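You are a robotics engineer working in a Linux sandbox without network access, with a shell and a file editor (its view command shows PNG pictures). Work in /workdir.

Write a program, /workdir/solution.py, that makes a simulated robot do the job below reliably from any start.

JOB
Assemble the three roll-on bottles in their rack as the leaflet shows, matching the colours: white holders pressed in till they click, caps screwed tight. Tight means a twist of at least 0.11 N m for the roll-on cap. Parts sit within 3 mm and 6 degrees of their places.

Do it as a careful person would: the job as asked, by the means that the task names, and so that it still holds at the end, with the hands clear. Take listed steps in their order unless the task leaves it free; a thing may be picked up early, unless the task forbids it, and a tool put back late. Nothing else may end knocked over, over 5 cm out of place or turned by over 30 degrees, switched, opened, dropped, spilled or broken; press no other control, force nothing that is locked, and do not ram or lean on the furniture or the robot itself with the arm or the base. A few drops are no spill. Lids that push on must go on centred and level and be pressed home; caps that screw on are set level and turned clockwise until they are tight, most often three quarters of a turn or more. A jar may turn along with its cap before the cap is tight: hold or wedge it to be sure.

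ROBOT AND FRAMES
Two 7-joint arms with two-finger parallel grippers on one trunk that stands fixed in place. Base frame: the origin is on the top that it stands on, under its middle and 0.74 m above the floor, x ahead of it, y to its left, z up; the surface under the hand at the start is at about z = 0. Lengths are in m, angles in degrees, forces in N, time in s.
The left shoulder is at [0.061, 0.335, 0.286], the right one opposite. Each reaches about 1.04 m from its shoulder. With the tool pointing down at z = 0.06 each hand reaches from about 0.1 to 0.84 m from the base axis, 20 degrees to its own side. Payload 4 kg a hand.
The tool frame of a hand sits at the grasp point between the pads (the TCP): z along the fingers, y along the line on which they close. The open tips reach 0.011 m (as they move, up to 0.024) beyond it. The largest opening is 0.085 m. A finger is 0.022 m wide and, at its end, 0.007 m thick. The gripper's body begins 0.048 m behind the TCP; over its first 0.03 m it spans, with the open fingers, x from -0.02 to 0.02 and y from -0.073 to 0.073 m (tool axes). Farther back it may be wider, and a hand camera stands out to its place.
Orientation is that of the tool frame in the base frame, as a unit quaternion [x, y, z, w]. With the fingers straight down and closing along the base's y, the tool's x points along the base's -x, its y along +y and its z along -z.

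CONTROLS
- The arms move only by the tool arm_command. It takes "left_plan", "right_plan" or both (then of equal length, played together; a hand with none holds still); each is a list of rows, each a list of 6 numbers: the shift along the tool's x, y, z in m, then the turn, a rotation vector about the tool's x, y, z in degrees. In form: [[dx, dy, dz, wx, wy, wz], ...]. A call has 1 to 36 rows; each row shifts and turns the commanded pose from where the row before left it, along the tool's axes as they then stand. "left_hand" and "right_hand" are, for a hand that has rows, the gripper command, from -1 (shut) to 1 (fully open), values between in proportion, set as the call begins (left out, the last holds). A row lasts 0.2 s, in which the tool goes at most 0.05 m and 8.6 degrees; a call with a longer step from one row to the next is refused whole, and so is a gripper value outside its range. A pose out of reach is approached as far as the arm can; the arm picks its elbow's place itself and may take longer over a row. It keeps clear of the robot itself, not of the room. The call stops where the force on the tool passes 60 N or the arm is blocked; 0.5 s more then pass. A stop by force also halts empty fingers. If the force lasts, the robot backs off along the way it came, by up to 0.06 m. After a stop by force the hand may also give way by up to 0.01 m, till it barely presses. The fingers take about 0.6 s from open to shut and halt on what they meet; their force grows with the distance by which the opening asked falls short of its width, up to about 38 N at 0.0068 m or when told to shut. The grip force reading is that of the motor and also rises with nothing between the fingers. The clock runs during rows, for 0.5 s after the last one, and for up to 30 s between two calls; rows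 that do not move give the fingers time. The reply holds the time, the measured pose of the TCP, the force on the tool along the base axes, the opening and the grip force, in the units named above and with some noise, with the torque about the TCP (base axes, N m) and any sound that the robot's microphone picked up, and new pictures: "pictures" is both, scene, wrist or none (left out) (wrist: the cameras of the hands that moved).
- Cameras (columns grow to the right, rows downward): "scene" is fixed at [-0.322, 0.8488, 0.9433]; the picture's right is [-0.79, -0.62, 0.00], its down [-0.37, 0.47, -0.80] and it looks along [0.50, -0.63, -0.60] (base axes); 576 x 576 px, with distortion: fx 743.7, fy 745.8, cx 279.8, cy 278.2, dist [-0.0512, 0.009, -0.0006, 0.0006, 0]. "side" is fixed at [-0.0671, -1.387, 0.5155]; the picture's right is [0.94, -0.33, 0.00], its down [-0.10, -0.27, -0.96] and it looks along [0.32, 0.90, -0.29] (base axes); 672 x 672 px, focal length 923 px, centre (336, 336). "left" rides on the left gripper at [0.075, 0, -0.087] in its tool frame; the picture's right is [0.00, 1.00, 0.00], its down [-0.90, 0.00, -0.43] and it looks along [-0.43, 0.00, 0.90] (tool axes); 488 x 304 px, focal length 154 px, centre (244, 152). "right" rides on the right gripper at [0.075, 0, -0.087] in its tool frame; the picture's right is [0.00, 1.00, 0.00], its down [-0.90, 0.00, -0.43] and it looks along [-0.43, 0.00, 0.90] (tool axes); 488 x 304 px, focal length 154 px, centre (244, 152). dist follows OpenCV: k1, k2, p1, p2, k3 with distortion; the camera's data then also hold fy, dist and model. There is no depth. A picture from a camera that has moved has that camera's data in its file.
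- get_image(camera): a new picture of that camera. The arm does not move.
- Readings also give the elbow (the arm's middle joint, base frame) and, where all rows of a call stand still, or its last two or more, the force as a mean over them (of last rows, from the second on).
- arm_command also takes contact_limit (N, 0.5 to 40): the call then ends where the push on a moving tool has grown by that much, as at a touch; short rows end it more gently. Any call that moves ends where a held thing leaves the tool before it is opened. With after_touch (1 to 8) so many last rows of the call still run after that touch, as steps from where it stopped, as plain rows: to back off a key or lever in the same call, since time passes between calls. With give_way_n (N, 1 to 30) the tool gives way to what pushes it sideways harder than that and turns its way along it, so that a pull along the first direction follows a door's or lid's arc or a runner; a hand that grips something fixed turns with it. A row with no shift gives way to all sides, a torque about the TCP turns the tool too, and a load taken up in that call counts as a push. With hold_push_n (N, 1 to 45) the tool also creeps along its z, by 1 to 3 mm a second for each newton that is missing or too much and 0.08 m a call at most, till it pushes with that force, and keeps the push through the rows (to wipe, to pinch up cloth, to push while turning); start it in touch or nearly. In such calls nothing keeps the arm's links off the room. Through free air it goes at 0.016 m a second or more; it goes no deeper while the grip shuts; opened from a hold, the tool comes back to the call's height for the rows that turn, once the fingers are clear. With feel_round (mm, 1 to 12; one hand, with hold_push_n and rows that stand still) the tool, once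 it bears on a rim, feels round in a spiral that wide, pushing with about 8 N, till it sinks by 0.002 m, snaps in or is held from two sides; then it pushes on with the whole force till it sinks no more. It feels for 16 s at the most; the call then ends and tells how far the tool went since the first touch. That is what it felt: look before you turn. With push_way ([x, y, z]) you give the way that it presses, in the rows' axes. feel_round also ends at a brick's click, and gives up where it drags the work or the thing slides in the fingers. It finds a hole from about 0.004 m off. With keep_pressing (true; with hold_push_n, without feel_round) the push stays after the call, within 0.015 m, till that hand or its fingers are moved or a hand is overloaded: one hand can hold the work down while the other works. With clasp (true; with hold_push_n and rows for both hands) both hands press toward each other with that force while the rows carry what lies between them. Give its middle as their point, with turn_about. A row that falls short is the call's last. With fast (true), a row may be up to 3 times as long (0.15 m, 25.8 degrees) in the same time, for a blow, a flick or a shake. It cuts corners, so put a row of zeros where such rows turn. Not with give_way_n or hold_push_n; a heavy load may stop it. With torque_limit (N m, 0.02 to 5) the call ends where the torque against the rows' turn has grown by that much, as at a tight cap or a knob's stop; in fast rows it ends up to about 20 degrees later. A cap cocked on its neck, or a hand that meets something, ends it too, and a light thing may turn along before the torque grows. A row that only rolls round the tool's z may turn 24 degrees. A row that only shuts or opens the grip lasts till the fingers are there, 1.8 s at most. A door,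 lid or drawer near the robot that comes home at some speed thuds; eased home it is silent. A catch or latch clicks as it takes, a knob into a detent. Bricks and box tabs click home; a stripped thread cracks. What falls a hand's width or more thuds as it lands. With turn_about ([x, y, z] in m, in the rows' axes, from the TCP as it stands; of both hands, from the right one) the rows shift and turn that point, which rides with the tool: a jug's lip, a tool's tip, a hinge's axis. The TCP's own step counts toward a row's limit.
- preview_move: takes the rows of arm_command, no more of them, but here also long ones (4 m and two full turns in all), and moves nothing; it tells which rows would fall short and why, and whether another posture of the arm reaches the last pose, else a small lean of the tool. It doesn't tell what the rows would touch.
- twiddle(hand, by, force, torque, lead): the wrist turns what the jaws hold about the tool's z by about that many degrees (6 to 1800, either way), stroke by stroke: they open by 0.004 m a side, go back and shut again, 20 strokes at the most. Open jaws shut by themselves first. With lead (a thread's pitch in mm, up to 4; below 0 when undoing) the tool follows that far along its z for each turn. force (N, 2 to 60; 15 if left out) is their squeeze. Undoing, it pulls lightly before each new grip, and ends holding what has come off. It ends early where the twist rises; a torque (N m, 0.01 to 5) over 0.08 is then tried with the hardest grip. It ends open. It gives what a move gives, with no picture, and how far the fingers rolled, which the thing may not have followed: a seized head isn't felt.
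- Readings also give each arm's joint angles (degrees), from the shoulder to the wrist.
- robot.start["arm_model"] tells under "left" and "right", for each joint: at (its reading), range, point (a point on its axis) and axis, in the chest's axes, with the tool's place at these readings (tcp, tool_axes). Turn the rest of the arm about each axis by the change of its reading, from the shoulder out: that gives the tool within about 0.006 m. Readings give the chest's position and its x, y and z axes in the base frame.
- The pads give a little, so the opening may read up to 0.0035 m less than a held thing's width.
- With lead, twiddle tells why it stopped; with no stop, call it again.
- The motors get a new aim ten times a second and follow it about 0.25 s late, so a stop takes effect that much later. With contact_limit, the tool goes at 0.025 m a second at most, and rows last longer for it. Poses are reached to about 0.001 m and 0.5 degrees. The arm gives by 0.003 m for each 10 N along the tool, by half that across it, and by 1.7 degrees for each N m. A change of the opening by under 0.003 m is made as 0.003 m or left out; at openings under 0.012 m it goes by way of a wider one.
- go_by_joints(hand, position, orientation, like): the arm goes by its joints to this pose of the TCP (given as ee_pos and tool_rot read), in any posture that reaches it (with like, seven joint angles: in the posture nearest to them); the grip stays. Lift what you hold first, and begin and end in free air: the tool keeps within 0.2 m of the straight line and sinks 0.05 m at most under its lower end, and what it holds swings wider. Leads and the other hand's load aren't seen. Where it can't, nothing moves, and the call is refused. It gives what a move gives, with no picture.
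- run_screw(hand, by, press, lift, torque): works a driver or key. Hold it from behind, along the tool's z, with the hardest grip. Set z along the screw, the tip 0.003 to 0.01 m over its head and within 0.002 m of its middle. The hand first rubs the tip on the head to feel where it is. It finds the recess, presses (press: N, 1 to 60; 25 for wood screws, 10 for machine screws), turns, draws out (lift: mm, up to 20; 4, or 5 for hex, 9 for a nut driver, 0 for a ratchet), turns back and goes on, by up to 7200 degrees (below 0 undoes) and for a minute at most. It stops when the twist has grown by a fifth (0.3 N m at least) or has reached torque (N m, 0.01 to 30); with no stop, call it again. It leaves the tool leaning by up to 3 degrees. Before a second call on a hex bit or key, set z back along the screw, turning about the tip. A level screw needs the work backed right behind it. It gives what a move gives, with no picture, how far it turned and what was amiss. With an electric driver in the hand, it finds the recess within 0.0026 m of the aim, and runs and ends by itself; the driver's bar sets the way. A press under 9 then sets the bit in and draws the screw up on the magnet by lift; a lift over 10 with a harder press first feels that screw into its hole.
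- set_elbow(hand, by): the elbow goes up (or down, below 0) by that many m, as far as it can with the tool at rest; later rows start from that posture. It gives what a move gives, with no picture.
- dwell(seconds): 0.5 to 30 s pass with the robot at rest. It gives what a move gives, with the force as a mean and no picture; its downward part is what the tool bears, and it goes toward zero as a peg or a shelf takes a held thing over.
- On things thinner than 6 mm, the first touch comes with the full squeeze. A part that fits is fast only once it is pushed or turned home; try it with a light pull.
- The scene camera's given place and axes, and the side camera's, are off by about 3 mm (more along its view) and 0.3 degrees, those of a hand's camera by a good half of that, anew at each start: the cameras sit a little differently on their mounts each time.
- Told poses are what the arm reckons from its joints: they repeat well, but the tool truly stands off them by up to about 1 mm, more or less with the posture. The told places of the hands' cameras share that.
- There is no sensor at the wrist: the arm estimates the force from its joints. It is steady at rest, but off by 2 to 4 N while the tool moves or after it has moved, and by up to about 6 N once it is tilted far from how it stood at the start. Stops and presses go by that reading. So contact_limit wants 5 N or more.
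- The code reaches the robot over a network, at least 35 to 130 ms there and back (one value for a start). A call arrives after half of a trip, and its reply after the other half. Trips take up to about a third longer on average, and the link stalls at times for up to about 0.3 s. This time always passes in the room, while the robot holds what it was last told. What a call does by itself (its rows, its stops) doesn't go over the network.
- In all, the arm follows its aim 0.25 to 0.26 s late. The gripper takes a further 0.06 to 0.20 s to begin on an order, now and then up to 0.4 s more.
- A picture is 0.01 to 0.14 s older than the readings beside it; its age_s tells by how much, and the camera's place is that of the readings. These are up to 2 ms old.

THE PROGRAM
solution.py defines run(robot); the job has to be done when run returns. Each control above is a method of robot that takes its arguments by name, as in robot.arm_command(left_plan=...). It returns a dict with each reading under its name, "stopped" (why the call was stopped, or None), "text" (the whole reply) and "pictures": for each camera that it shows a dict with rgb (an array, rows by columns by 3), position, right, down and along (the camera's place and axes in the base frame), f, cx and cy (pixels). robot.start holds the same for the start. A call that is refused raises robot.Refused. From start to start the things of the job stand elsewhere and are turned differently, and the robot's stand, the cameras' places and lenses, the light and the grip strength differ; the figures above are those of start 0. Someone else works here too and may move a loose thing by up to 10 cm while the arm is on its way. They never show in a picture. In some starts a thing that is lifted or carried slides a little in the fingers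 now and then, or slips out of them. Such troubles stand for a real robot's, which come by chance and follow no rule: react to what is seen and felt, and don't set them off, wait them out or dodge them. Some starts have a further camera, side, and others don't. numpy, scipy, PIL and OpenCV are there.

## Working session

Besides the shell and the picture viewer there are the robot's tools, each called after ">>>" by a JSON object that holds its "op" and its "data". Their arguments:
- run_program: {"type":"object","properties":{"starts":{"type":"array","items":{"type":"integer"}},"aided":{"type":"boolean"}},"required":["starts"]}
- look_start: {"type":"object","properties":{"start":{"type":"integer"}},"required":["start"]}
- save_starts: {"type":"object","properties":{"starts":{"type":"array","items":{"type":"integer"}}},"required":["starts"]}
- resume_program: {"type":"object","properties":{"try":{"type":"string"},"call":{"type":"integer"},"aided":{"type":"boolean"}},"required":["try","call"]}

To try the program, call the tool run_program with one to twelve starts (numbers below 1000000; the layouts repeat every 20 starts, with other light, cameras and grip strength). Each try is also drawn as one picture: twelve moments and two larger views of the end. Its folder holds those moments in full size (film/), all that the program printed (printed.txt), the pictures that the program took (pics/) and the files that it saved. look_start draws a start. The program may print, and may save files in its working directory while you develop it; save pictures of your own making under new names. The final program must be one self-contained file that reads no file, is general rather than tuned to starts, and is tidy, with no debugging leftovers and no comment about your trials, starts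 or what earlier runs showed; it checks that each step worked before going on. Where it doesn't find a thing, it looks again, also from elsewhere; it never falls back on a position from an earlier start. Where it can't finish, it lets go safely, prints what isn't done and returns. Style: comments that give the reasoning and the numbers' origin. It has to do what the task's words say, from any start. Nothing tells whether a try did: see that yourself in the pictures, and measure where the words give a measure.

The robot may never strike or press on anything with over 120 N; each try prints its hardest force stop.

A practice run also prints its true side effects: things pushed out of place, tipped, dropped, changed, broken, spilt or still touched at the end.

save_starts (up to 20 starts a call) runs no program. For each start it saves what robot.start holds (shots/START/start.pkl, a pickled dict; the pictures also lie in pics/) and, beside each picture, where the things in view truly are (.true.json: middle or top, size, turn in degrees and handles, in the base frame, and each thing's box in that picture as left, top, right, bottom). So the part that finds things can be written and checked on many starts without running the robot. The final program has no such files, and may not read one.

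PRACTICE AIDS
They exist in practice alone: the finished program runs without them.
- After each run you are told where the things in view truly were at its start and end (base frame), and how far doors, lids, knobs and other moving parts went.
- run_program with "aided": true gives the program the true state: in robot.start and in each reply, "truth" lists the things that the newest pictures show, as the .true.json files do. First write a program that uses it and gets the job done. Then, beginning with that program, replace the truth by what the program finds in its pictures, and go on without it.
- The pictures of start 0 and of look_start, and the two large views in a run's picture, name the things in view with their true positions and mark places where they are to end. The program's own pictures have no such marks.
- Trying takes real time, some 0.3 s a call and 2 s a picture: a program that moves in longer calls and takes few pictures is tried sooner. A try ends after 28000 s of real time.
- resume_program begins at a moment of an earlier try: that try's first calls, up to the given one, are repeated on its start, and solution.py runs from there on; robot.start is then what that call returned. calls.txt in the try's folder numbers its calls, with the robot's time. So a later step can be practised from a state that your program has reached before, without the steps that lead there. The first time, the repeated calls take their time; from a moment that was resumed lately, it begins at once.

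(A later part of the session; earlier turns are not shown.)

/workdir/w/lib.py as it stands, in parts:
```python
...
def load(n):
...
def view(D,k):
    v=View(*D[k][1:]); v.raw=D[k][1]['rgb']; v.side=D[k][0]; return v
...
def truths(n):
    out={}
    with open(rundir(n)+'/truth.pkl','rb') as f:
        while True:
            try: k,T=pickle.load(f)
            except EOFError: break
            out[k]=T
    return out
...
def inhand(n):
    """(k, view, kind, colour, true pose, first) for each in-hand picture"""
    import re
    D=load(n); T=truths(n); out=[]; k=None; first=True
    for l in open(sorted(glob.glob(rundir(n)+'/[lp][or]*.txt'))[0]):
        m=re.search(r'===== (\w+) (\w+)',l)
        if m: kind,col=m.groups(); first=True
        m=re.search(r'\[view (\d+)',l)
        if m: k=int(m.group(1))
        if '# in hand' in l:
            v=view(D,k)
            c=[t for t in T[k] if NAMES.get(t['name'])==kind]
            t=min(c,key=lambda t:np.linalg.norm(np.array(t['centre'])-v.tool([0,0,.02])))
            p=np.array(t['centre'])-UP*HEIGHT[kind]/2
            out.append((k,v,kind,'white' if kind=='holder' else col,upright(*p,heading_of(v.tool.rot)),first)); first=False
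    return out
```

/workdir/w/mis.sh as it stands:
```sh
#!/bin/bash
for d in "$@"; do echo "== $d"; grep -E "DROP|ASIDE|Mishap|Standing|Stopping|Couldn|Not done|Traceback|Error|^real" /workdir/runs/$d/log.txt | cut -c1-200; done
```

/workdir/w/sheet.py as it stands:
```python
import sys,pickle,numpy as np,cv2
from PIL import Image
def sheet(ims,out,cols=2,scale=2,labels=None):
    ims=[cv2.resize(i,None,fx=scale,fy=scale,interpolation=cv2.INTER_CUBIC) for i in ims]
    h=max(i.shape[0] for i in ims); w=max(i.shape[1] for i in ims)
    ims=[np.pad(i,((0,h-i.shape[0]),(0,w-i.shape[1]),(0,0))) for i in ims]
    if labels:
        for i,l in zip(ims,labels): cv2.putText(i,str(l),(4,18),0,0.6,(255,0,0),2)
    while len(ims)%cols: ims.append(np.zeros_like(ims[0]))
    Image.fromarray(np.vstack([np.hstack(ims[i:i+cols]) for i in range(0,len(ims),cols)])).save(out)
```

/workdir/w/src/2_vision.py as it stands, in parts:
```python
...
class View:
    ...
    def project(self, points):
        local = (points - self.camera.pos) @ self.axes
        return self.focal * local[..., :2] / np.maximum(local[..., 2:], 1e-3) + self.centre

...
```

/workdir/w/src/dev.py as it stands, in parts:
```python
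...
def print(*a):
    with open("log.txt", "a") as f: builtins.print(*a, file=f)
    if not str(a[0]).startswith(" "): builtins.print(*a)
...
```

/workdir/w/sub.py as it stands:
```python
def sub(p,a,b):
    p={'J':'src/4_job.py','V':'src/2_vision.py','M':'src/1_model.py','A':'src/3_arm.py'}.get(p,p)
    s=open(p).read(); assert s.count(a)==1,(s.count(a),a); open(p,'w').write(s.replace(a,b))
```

```bash
cd /workdir/w
for s in 9 12 14; do echo == $s; grep -B7 -m1 "found no way" /workdir/runs/020_start$s/log.txt | cut -c1-330; done; grep -c . /workdir/runs/020_start14/calls.txt; grep -v -E "arm_command$|go_by_joints$|get_image$" /workdir/runs/020_start14/calls.txt | head -5
```

```text
== 9
  @ ball holder [0.251, 0.257, 0.011] tool [-100.4   22.5  258.5] tilt 69 yaw -162.0
    [view 67 left]
      590.6 l [349.8 440.3 269.7] h-0.2 l0.0 w85.1 g0.1 F[-2.2, -1.0, -0.7] T-0.09 q[-19   3   2 111   0  66  21] 
      591.9 l [349.8 439.9 269.7] h0.3 l0.1 w85.1 g0.1 F[-2.0, -1.0, -0.5] T-0.13 q[-19   3   2 111   0  66  21] 
  @ ball holder [0.251, 0.257, 0.011] tool [-99.9 182.8 258.3] tilt 69 yaw -162.0
    [view 68 left]
  # all [('white holder', [117.0, -2.0, 17.0], 68, 94, np.float64(0.86)), ('white holder', [353.0, -229.0, 16.0], 70, -46, np.float64(0.5)), ('white holder', [250.0, 257.0, 12.0], 66, -15, np.float64(0.54))]
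Mishap: it found no way there; nothing moved.
== 12
      1203.7 l [449.9  90.1 270.2] h-0.2 l0.2 w84.8 g0.0 F[0.1, 0.4, 0.5] T-0.11 q[ 31  22  -1  85   0  73 -32] 
      1204.9 l [449.7  89.9 269.8] h0.2 l0.2 w84.8 g0.1 F[0.6, -0.3, -1.3] T-0.05 q[ 31  22  -1  86   0  72 -32] 
    [view 154 left]
      1207.0 l [450.5 250.6 270.1] h0.3 l0.3 w84.8 g0.1 F[-1.2, -1.9, 1.3] T-0.08 q[ 11  14   0  97   0  69 -11] 
      1208.3 l [449.9 249.6 270.1] h-0.3 l0.4 w84.8 g0.0 F[-0.3, -0.8, 0.2] T-0.1 q[ 12  15   0  96   0  69 -12] 
    [view 155 left]
  # all [('white holder', [152.0, -266.0, 17.0], 68, -85, np.float64(0.62))]
Mishap: it found no way there; nothing moved.
== 14
  @ ball holder [0.122, -0.02, 0.011] tool [-228.5  300.6  257.1] tilt 69 yaw 108.0
    [view 69 left]
      563.8 l [350.1 440.2 269.9] h-0.1 l0.3 w85.0 g0.0 F[-0.9, 0.5, 0.8] T0.14 q[-19   3   3 111   0  66  22] 
      565.0 l [349.6 439.8 269.8] h0.3 l0.5 w85.0 g0.0 F[-1.4, 1.9, 1.2] T0.03 q[-18   3   3 111   0  67  20] 
  @ ball holder [0.122, -0.02, 0.011] tool [-228.3  459.5  258.8] tilt 69 yaw 108.0
    [view 70 left]
  # all [('white holder', [120.0, -17.0, 12.0], 60, -60, np.float64(0.8)), ('white holder', [121.0, -17.0, 17.0], 72, 112, np.float64(0.61)), ('white holder', [261.0, -46.0, 41.0], 70, 60, np.float64(0.54)), ('white holder', [263.0, -46.0, 42.0], 74, -116, np.float64(0.59)), ('white holder', [197.0, -71.0, 42.0], 72, 57, np.floa
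Mishap: it found no way there; nothing moved.
495
432 922.3 s twiddle
487 1070.9 s twiddle
```

```bash
cd /workdir/w; python3 - <<'E'
from lib import *
ims=[]
def crop(v,P,r=36):
    c=v.project(np.array(P)).round().astype(int)
    return np.pad(v.raw,((r,r),(r,r),(0,0)))[max(c[1],0):max(c[1],0)+2*r,max(c[0],0):max(c[0],0)+2*r]
D=load((20,9)); ims+=[D[67][1]['rgb']]
a=[crop(view(D,k),P) for P in ([.117,-.002,.017],[.251,.257,.011]) for k in (67,68)]
D=load((20,14)); a+=[crop(view(D,k),[.122,-.02,.011]) for k in (69,70)]
D=load((20,12)); a+=[crop(view(D,k),[.152,-.266,.017]) for k in (154,155)]+[crop(view(D,k),[.382,-.121,.01]) for k in (154,155)]
sheet(a,'z.png',5,4,list(range(10)))
cv2.imwrite('z2.png',cv2.resize(np.hstack([ims[0],D[154][1]['rgb']])[...,::-1],None,fx=1.6,fy=1.6))
E
```

```text
(no output)
```

View /workdir/w/z.png

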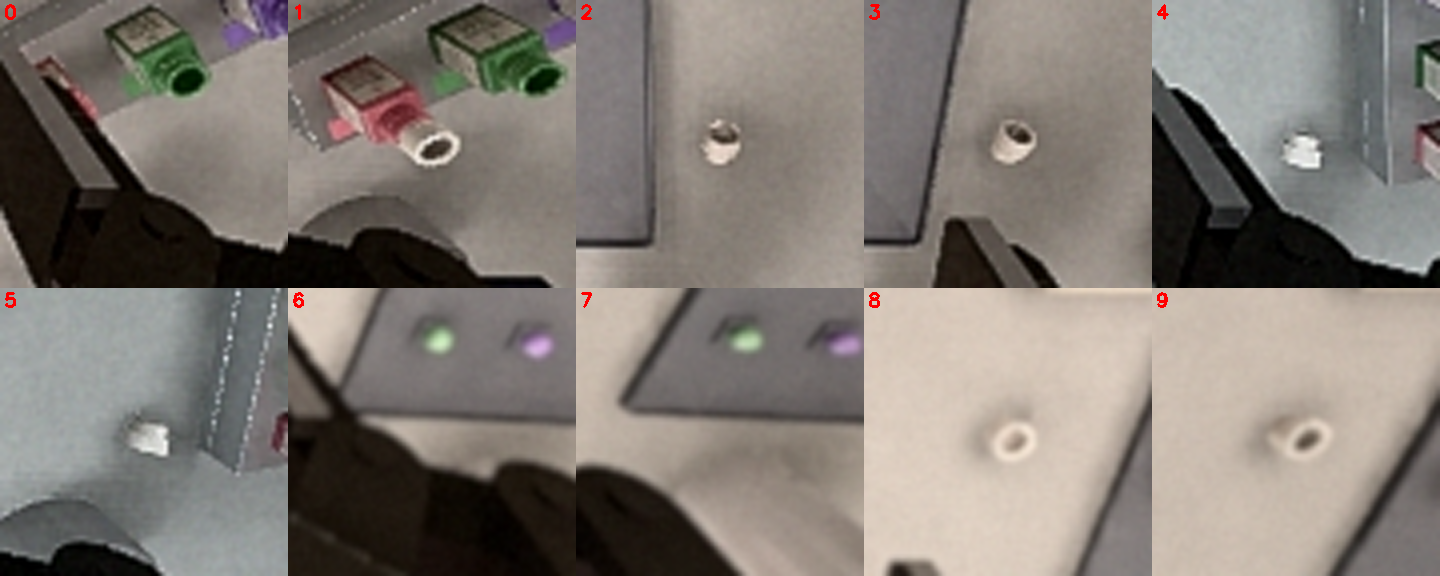

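View /workdir/w/z2.png

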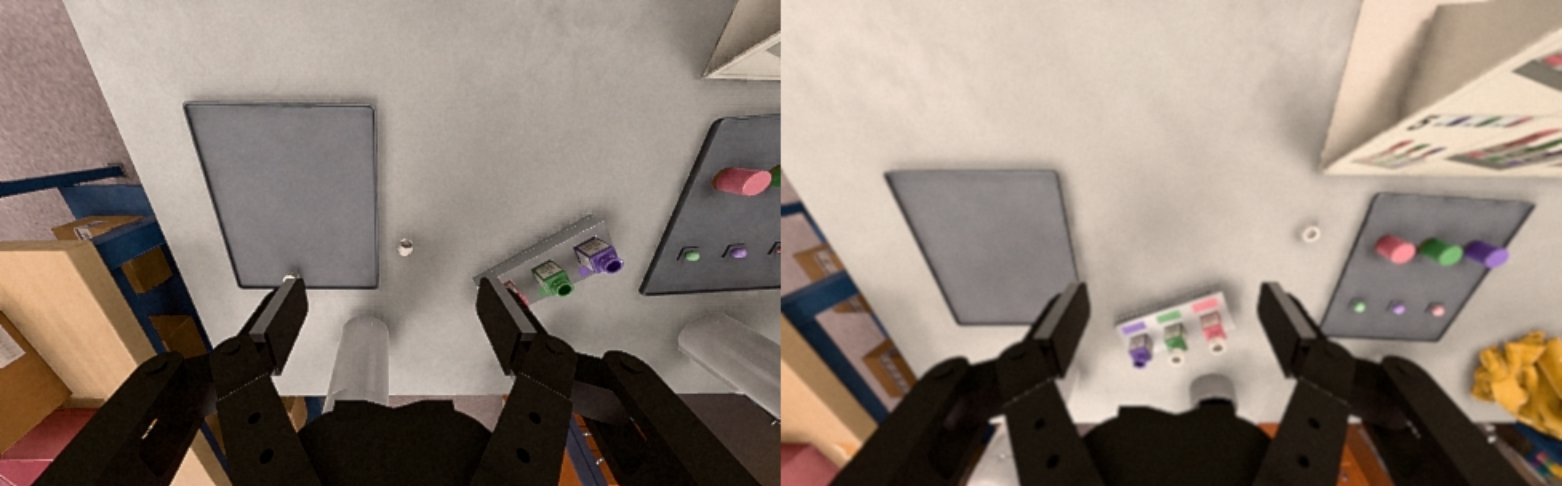

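```bash
cd /workdir/w; python3 - <<'E'
from lib import *
for s in (9,12):
    T=truths((20,s)); last=None
    for k,t in T.items():
        for a in t:
            if 'leaflet' in a['name']:
                c=(a['centre'],a['yaw'])
                if c!=last: print(s,k,c,a.get('size'))
                last=c
E
awk '/Standing up the fallen white/{f=1} f' /workdir/runs/020_start9/log.txt | grep -v -E "^  @|# all" | head -34 | cut -c1-170
```

```text
9 6 ([0.566, -0.314, 0.133], -92.0) [0.42, 0.193, 0.265]
9 155 ([0.655, -0.362, 0.133], -97.0) [0.42, 0.193, 0.265]
9 156 ([0.612, -0.279, 0.133], -105.0) [0.42, 0.193, 0.265]
9 161 ([0.598, -0.28, 0.133], -108.0) [0.42, 0.193, 0.265]
12 6 ([0.56, -0.33, 0.133], -90.0) [0.42, 0.193, 0.265]
12 97 ([0.562, -0.329, 0.133], -91.0) [0.42, 0.193, 0.265]
Standing up the fallen white holder.
      690.2 l [419.7  19.6 270. ] h0.0 l0.1 w85.1 g0.0 F[-2.0, -2.2, -0.9] T-0.08 q[ 40  24  -1  82   0  73 -41] 
      691.4 l [420.7  20.4 270.2] h0.0 l0.2 w39.6 g0.0 F[-2.3, -2.4, -0.6] T-0.15 q[ 40  24  -1  82   0  73 -41] 
    [view 86 left]
  # bare 0.9499195 111
  # plan 0.4
      694.8 l [260.7 255.6 141.8] h-10.0 l20.0 w39.6 g0.0 F[-0.1, -1.6, -1.8] T-0.14 q[ 16  18  -1 125  -2  56  -5] 
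      696.2 l [262.2 254.7  74.1] h-10.0 l20.1 w39.6 g0.0 F[-1.1, -2.1, -1.1] T-0.24 q[ 16  29  -1 129  -3  42  -5] 
    [view 87 left]
  # close [0.2417 0.259  0.0087] [-0.4044  0.1614  0.    ] -1.7 0.82
      697.4 l [261.8 254.1  55.2] h-11.7 l20.0 w39.6 g0.2 F[-0.7, -1.7, 0.3] T-0.02 q[ 16  32  -1 130  -2  38  -4] 
      699.0 l [261.5 254.8  30.4] h-11.7 l20.0 w39.6 g0.1 F[0.1, -0.8, -1.1] T-0.09 q[ 16  36  -1 131  -2  33  -4] 
      701.2 l [261.4 255.   30.1] h-11.5 l20.0 w22.9 g39.6 F[-0.2, -0.9, -1.0] T-0.11 q[ 16  36  -1 131  -2  33  -4] 
      702.7 l [261.2 255.  178.5] h-11.5 l20.0 w22.9 g40.2 F[-1.5, -2.3, -0.8] T-0.18 q[ 16  14  -2 122  -2  64  -5] 
      705.2 l [390.5 -49.4 210. ] h-48.9 l0.3 w22.9 g40.0 F[-1.0, -0.7, -0.4] T-0.05 q[48 31 -1 83  0 66  0] 
      710.9 l [390.5 -48.7 210.2] h-49.0 l53.1 w22.9 g40.0 F[-3.0, 1.2, -1.8] T0.01 q[ 49  18   0 139   1 -30  -1] 
      712.8 l [389.8 -48.9  49.8] h-49.0 l53.1 w22.9 g40.2 F[-1.3, 0.7, -1.6] T0.05 q[ 49  53   0 142   0 -68   0] 
      714.8 l [390.7 -48.6  25.7] h-49.0 l53.1 w22.9 g40.2 F[-0.9, 1.5, -2.8] T-0.06 q[ 48  58   0 141   1 -72   0] stopped in row 1 (left hand): the force on the tool ch
      716.5 l [390.7 -48.6  25.7] h-49.0 l53.1 w35.6 g0.1 F[-1.1, 1.3, -2.7] T-0.03 q[ 48  58   0 141   1 -72   0] 
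      718.3 l [389.9 -49.2 210.7] h-48.5 l52.9 w35.6 g0.0 F[-1.6, 2.0, -2.9] T-0.12 q[ 48  18  -1 138  -2 -29   1] 
      723.9 l [390.5 -48.9 210.2] h-49.1 l0.3 w35.6 g0.1 F[-1.9, -1.1, -1.7] T0.03 q[49 31  0 84  0 66  0] 
      726.5 l [349.6 280.4 269.9] h0.2 l0.2 w35.6 g0.0 F[-0.3, -1.8, -1.4] T0.11 q[ 12   1   3 113   0  66 -10] 
      727.8 l [350.5 278.9 270. ] h-0.1 l0.4 w84.7 g0.0 F[-1.0, -1.6, -0.6] T0.09 q[ 13   1   3 113   0  66 -10] 
    [view 88 left]
      730.3 l [350.1 440.2 269.9] h-0.1 l0.2 w84.7 g0.1 F[-1.0, -2.1, 0.0] T0.07 q[-18   3   3 111   0  66  21] 
      731.6 l [350.2 440.2 269.9] h-0.2 l0.2 w84.7 g0.1 F[-1.1, -2.2, 0.0] T0.06 q[-18   3   3 111   0  66  21] 
    [view 89 left]
      741.9 l [209.2 400.9 176.8] h-69.9 l0.2 w85.1 g0.0 F[-1.0, -1.6, 0.7] T0.09 q[-26  -9   0 142   0  47  96] 
      743.1 l [209.4 400.9 176.8] h-69.9 l0.1 w85.1 g0.0 F[-0.9, -1.6, 0.6] T0.1 q[-26  -9   0 142   0  47  96] 
    [view 90 left]
      753.7 l [154.7 465.5 177.1] h150.3 l0.0 w84.7 g0.1 F[-2.1, -2.2, -0.1] T-0.08 q[-57  -9  -1 142   0  47 -94] 
      754.9 l [154.7 465.5 177.1] h150.3 l0.0 w84.7 g0.1 F[-2.1, -2.2, -0.1] T-0.08 q[-57  -9  -1 142   0  47 -94] 
    [view 91 left]
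  # plan 14.1
```

```bash
cd /workdir/w; for s in 9 12 13; do echo == $s; grep -B12 -E "not where it was" /workdir/runs/020_start$s/log.txt | grep -E "# all|# close|# plan|view" | cut -c1-260; done; grep -B4 -m1 "met something" /workdir/runs/020_start13/log.txt | cut -c1-200;  grep -B22 -m1 "met something" /workdir/runs/020_start13/log.txt | grep -E "# all|# plan|@" | cut -c1-300
```

```text
== 9
    [view 56 left]
    [view 57 left]
  # all [('white holder', [253.0, 492.0, 15.0], 0, 0, np.float64(0.87)), ('white holder', [252.0, 420.0, 15.0], 0, 0, np.float64(0.9)), ('white holder', [251.0, 420.0, 17.0], 83, -36, np.float64(0.57)), ('white holder', [252.0, 421.0, 17.0], 82, -158, np.float
  # plan 8.1
    [view 58 left]
  # close [0.2523 0.4196 0.005 ] [0. 0. 0.] 0.0 0.0
== 12
    [view 42 left]
    [view 43 left]
  # all [('white holder', [270.0, 440.0, 15.0], 0, 0, np.float64(0.74)), ('white holder', [271.0, 368.0, 15.0], 0, 0, np.float64(0.72)), ('white holder', [271.0, 296.0, 17.0], 76, -36, np.float64(0.51)), ('white holder', [270.0, 441.0, 17.0], 80, 179, np.float
  # plan 8.1
    [view 44 left]
  # close [0.2715 0.2962 0.005 ] [0. 0. 0.] 0.0 0.0
  # all [('white holder', [272.0, 440.0, 15.0], 0, 0, np.float64(0.65)), ('white holder', [270.0, 440.0, 15.0], 180, 0, np.float64(0.5)), ('white holder', [361.0, 317.0, 17.0], 89, 61, np.float64(0.78)), ('white holder', [363.0, 320.0, 18.0], 43, -116, np.floa
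    [view 50 left]
  # plan 0.9
    [view 51 left]
  # close [0.3526 0.3053 0.0164] [-2.402  -4.0601  0.    ] -6.9 0.43
== 13
    [view 84 left]
    [view 85 left]
  # all [('white holder', [334.0, 379.0, 15.0], 180, 0, np.float64(0.57)), ('white holder', [339.0, 449.0, 15.0], 0, 0, np.float64(0.93)), ('white holder', [334.0, 377.0, 15.0], 0, 0, np.float64(0.88)), ('white holder', [337.0, 449.0, 17.0], 84, -33, np.float6
  # plan 0.5
    [view 86 left]
  # close [0.3391 0.449  0.005 ] [0. 0. 0.] 0.0 0.0
    [view 35 left]
  # close [0.3221 0.3439 0.0214] [ 0.2698 -0.3874 -0.    ] 0.2 0.97
      261.3 l [308.  366.5  68.7] h-58.0 l20.3 w50.4 g0.0 F[-0.1, -1.6, -1.2] T-0.15 q[ 12  29   2 131  24  36  27] 
      263.3 l [308.2 366.5  45. ] h-58.0 l20.2 w50.4 g0.1 F[0.1, -0.5, 0.5] T-0.08 q[ 13  33   4 132  26  31  24] stopped in row 1 (left hand): the force on the tool changed by as much as was asked; t
Mishap: the fingers met something on the way to the violet bottle.
  @ roll-on bottle [0.304, 0.373, 0.021] tool [-45.3  -1.5 128.9] tilt 90 yaw -148.0
  @ roll-on bottle [0.304, 0.373, 0.021] tool [-46.2   0.9 128.8] tilt 90 yaw -148.0
  # all [('white holder', [339.0, 449.0, 15.0], 0, 0, np.float64(0.93)), ('white holder', [345.0, 521.0, 15.0], 0, 0, np.float64(0.91)), ('violet bottle', [303.0, 374.0, 22.0], 89, 122, np.float64(0.83)), ('white holder', [338.0, 449.0, 17.0], 84, -9, np.float64(0.71)), ('white holder', [349.0, 523.
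  @ roll-on bottle [0.304, 0.373, 0.021] tool [-117.1 -354.   246.7] tilt 90 yaw -148.0
  # plan 62.3
  @ roll-on bottle [0.304, 0.373, 0.021] tool [16.5 -0.8 64.5] tilt 90 yaw -148.0
```

```bash
cd /workdir/w; grep -A9 -B5 "view 154 right" /workdir/runs/020_start9/log.txt | grep -v "^  @" | cut -c1-250; echo;  grep -B22 "view 97 left" /workdir/runs/020_start12/log.txt | grep -v "^  @" | cut -c1-150
```

```text
      1276.1 r [197.4  46.5 149.8] h-34.0 l0.0 w85.1 g0.1 F[-0.5, 1.4, -1.4] T0.01 q[  69   24   -1  109    0   48 -104] 
      1277.4 r [197.6  46.4 149.7] h-34.0 l0.1 w85.1 g0.0 F[-0.5, 1.4, -1.3] T0.01 q[  69   24   -1  109    0   48 -104] 
    [view 153 right]
      1288.8 r [116.3  66.9 149.8] h185.8 l0.1 w85.1 g0.0 F[-1.4, 0.7, -1.3] T-0.08 q[ 79  24  -4 109   2  48 102] 
      1290.0 r [114.8  67.5 149.7] h186.3 l0.1 w85.1 g0.0 F[-0.4, 1.4, -1.2] T-0.09 q[ 79  24  -4 109   2  48 102] 
    [view 154 right]
  # all [('green ball', [238.0, -204.0, 13.0], 0, 0, np.float64(1.0)), ('violet ball', [243.0, -278.0, 13.0], 0, 0, np.float64(1.0)), ('violet cap', [371.0, -344.0, 23.0], 180, 0, np.float64(0.9)), ('violet cap', [372.0, -345.0, 23.0], 0, 0, np.float
      1303.5 r [ 571.7 -653.6  149.4] h221.8 l0.3 w85.1 g0.0 F[-1.5, 1.9, -0.9] T-0.18 q[ -32   48    1   62   -1   70 -105] 
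      1304.8 r [ 572.6 -652.9  150.5] h221.8 l0.2 w85.1 g0.1 F[-1.7, 1.2, -0.9] T-0.22 q[ -32   48    1   63   -1   69 -105] 
    [view 155 right]
      1316.5 r [ 612.2 -578.5  149.7] h81.4 l0.2 w85.1 g0.1 F[-1.5, 1.5, 0.4] T0.01 q[-25  48  -2  62   2  70 105] 
      1317.7 r [ 612.2 -578.5  149.6] h81.9 l0.2 w85.1 g0.1 F[-1.2, 1.9, -0.9] T-0.03 q[-25  48  -2  62   2  70 105] 
    [view 156 right]
  # all [('violet cap', [366.0, -337.0, 23.0], 98, 104, np.float64(0.67)), ('violet cap', [364.0, -336.0, 22.0], 96, -71, np.float64(0.92)), ('green ball', [367.0, -265.0, 13.0], 0, 0, np.float64(0.64)), ('violet cap', [365.0, -340.0, 23.0], 0, 0, np
      1322.8 r [ 270.  -470.1  269.8] h0.2 l0.4 w85.1 g0.1 F[1.0, -0.9, -2.0] T-0.04 q[-29  -5   4 119   0  66  34] 

      766.8 l [450.5 248.7 268.9] h0.1 l0.0 w84.8 g0.1 F[-0.5, -1.0, 0.4] T-0.08 q[ 12  15   0  97   0  69 -12] 
    [view 91 left]
  # all []
      774.5 l [269.3 470.4 270.3] h0.2 l0.1 w84.8 g0.1 F[-0.3, -0.9, -0.2] T-0.01 q[-31  -5   3 118   0  66  34] 
      775.7 l [270.7 469.5 269.8] h-0.5 l0.1 w84.8 g0.0 F[-1.0, -1.8, -0.1] T-0.07 q[-30  -5   3 118   0  66  34] 
    [view 92 left]
      777.8 l [270.1 630.6 270. ] h0.0 l0.1 w84.8 g0.0 F[-0.3, -1.6, -0.4] T0.01 q[-52  10   4 102  -1  68  56] 
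      779.1 l [269.7 629.5 270.2] h0.0 l0.0 w84.8 g0.0 F[-0.6, -1.1, 0.1] T0.02 q[-52  10   4 102  -1  68  56] 
    [view 93 left]
  # all []
      783.3 l [480.4 369.6 269.8] h-0.0 l0.2 w84.8 g0.1 F[-1.6, -0.2, 0.6] T0.06 q[-6 18 -1 92  0 70  5] 
      784.6 l [480.2 370.  269.9] h-0.0 l0.2 w84.8 g0.0 F[-1.6, -0.1, 0.6] T0.05 q[-6 18 -1 92  0 70  5] 
    [view 94 left]
      786.7 l [480.3 530.6 269.5] h0.1 l0.1 w84.8 g0.2 F[-1.0, -2.0, 0.1] T0.07 q[-25  23   1  84   0  73  26] 
      788.0 l [479.4 529.4 270.6] h0.0 l0.1 w84.8 g0.1 F[0.4, -1.1, -0.4] T-0.06 q[-25  23   1  84   0  73  26] 
    [view 95 left]
  # all [('white holder', [475.0, -154.0, 17.0], 69, 171, np.float64(0.67))]
      794.4 l [ 432.7 -170.3  149.6] h200.6 l0.1 w84.8 g0.0 F[-1.9, -1.7, -1.5] T-0.03 q[ 54  50   2  57  -1  72 107] 
      795.7 l [ 432.9 -170.2  150. ] h200.7 l0.2 w84.8 g0.2 F[-2.0, -2.1, -0.9] T-0.04 q[ 54  50   2  57  -1  72 107] 
    [view 96 left]
      807.3 l [ 497.2 -115.   149.9] h60.7 l0.2 w84.8 g0.1 F[-1.4, -0.6, 0.3] T-0.09 q[  46   50    1   57   -1   73 -106] 
      808.6 l [ 497.2 -115.3  150.2] h60.7 l0.2 w84.8 g0.0 F[-1.4, -0.6, 0.3] T-0.09 q[  46   50    1   57   -1   73 -106] 
    [view 97 left]
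```

```bash
cd /workdir/w; grep -E "view (4[4-9]|5[0-9]) |# all|# close|Standing|Mishap|DROP" /workdir/runs/020_start12/log.txt | sed -n '/view 44 /,/view 59 /p' | sed 's/np.float64//g; s/white holder/h/g' | cut -c1-300; python3 - <<'E'
from lib import *
T=truths((20,12))
print([(t['centre'],t.get('tilt')) for t in T[48] if 'holder' in t['name']])
def crop(v,P,r=30):
    c=v.project(np.array(P)).round().astype(int)
    return np.pad(v.raw,((r,r),(r,r),(0,0)))[max(c[1],0):max(c[1],0)+2*r,max(c[0],0):max(c[0],0)+2*r]
D=load((20,12)); a=[crop(view(D,k),[.361,.317,.015]) for k in (46,47,48,49,51)]
D=load((20,13)); T=truths((20,13))
import re
L=open('/workdir/runs/020_start13/log.txt').read(); i=L.index('DROP cap pink'); ks=[int(x) for x in re.findall(r'view (\d+)',L[i:])][:10]
print(ks,[(t['centre'],t.get('tilt')) for t in T[ks[5]] if 'cap' in t['name']])
a+=[crop(view(D,k),[.385,-.183,.023]) for k in ks[2:7]]
sheet(a,'z.png',5,5,list(range(10)))
print('\n'.join(l[:400].replace('np.float64','') for l in L[i:].split('\n')[:50] if '# all' in l))
E
```

```text
    [view 44 left]
  # close [0.2715 0.2962 0.005 ] [0. 0. 0.] 0.0 0.0
Mishap: the h is not where it was.
    [view 45 left]
    [view 46 left]
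    [view 47 left]
  # all [('h', [362.0, 319.0, 15.0], 0, 0, (0.58)), ('h', [271.0, 368.0, 17.0], 77, -166, (0.58)), ('h', [269.0, 367.0, 18.0], 47, 9, (0.58)), ('h', [268.0, 439.0, 18.0], 47, 13, (0.59)), ('h', [271.0, 441.0, 17.0], 72, -160, (0.51)), ('h', [270.0, 440.0, 15.0], 0, 0, (0.5)), ('h', [272.0, 368.0, 15
    [view 48 left]
    [view 49 left]
  # all [('h', [272.0, 440.0, 15.0], 0, 0, (0.65)), ('h', [270.0, 440.0, 15.0], 180, 0, (0.5)), ('h', [361.0, 317.0, 17.0], 89, 61, (0.78)), ('h', [363.0, 320.0, 18.0], 43, -116, (0.58)), ('h', [270.0, 367.0, 17.0], 67, -50, (0.56)), ('h', [362.0, 318.0, 15.0], 0, 0, (0.77)), ('h', [271.0, 367.0, 15
Standing up the fallen h.
    [view 50 left]
    [view 51 left]
  # close [0.3526 0.3053 0.0164] [-2.402  -4.0601  0.    ] -6.9 0.43
Mishap: the h is not where it was.
    [view 52 left]
    [view 53 left]
    [view 54 left]
  # all [('h', [362.0, 319.0, 15.0], 0, 0, (0.52)), ('h', [268.0, 440.0, 18.0], 45, 7, (0.56)), ('h', [362.0, 319.0, 17.0], 78, -103, (0.54)), ('h', [362.0, 319.0, 17.0], 65, 161, (0.63)), ('h', [269.0, 368.0, 18.0], 46, 4, (0.6)), ('h', [271.0, 369.0, 17.0], 66, -156, (0.6)), ('h', [271.0, 367.0, 1
    [view 55 left]
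    [view 56 left]
  # all [('h', [269.0, 440.0, 15.0], 180, 0, (0.59)), ('h', [270.0, 367.0, 15.0], 0, 0, (0.79)), ('h', [362.0, 318.0, 15.0], 0, 0, (0.72)), ('h', [272.0, 440.0, 15.0], 0, 0, (0.67)), ('h', [362.0, 320.0, 17.0], 80, -42, (0.64)), ('h', [363.0, 319.0, 17.0], 59, 131, (0.52)), ('h', [268.0, 440.0, 12.0
    [view 57 left]
  # close [0.3626 0.3175 0.005 ] [ 0.8718 -0.9349  0.    ] 0.0 0.82
    [view 58 left]
DROP holder pink 0 [0.3626 0.3175 0.1533]
Mishap: dropped.
    [view 59 left]
[([0.272, 0.439, 0.015], 0), ([0.273, 0.367, 0.015], 0), ([0.363, 0.318, 0.015], 0)]
[257, 258, 259, 260, 261, 262, 263, 264, 265, 266] [([0.208, 0.01, 0.015], 0), ([0.388, -0.186, 0.023], 180), ([0.42, -0.235, 0.023], 0), ([0.42, -0.307, 0.023], 0)]
  # all [('green cap', [420.0, -235.0, 23.0], 180, 0, (0.89)), ('green cap', [420.0, -235.0, 23.0], 0, 0, (1.01)), ('pink cap', [388.0, -185.0, 21.0], 90, -82, (0.6)), ('pink cap', [389.0, -189.0, 21.0], 90, 98, (0.51)), ('pink cap', [389.0, -187.0, 23.0], 180, 0, (0.63)), ('pink cap', [389.0, -187.0, 23.0], 0, 0, (0.83)), ('green cap', [
  # all [('green cap', [420.0, -236.0, 23.0], 180, 0, (0.87)), ('green cap', [420.0, -236.0, 23.0], 0, 0, (1.04)), ('violet cap', [420.0, -308.0, 23.0], 180, 0, (0.88)), ('violet cap', [420.0, -308.0, 23.0], 0, 0, (1.02)), ('pink cap', [388.0, -186.0, 23.0], 180, 0, (0.74)), ('green cap', [421.0, -237.0, 22.0], 86, 137, (0.57)), ('pink ca
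```

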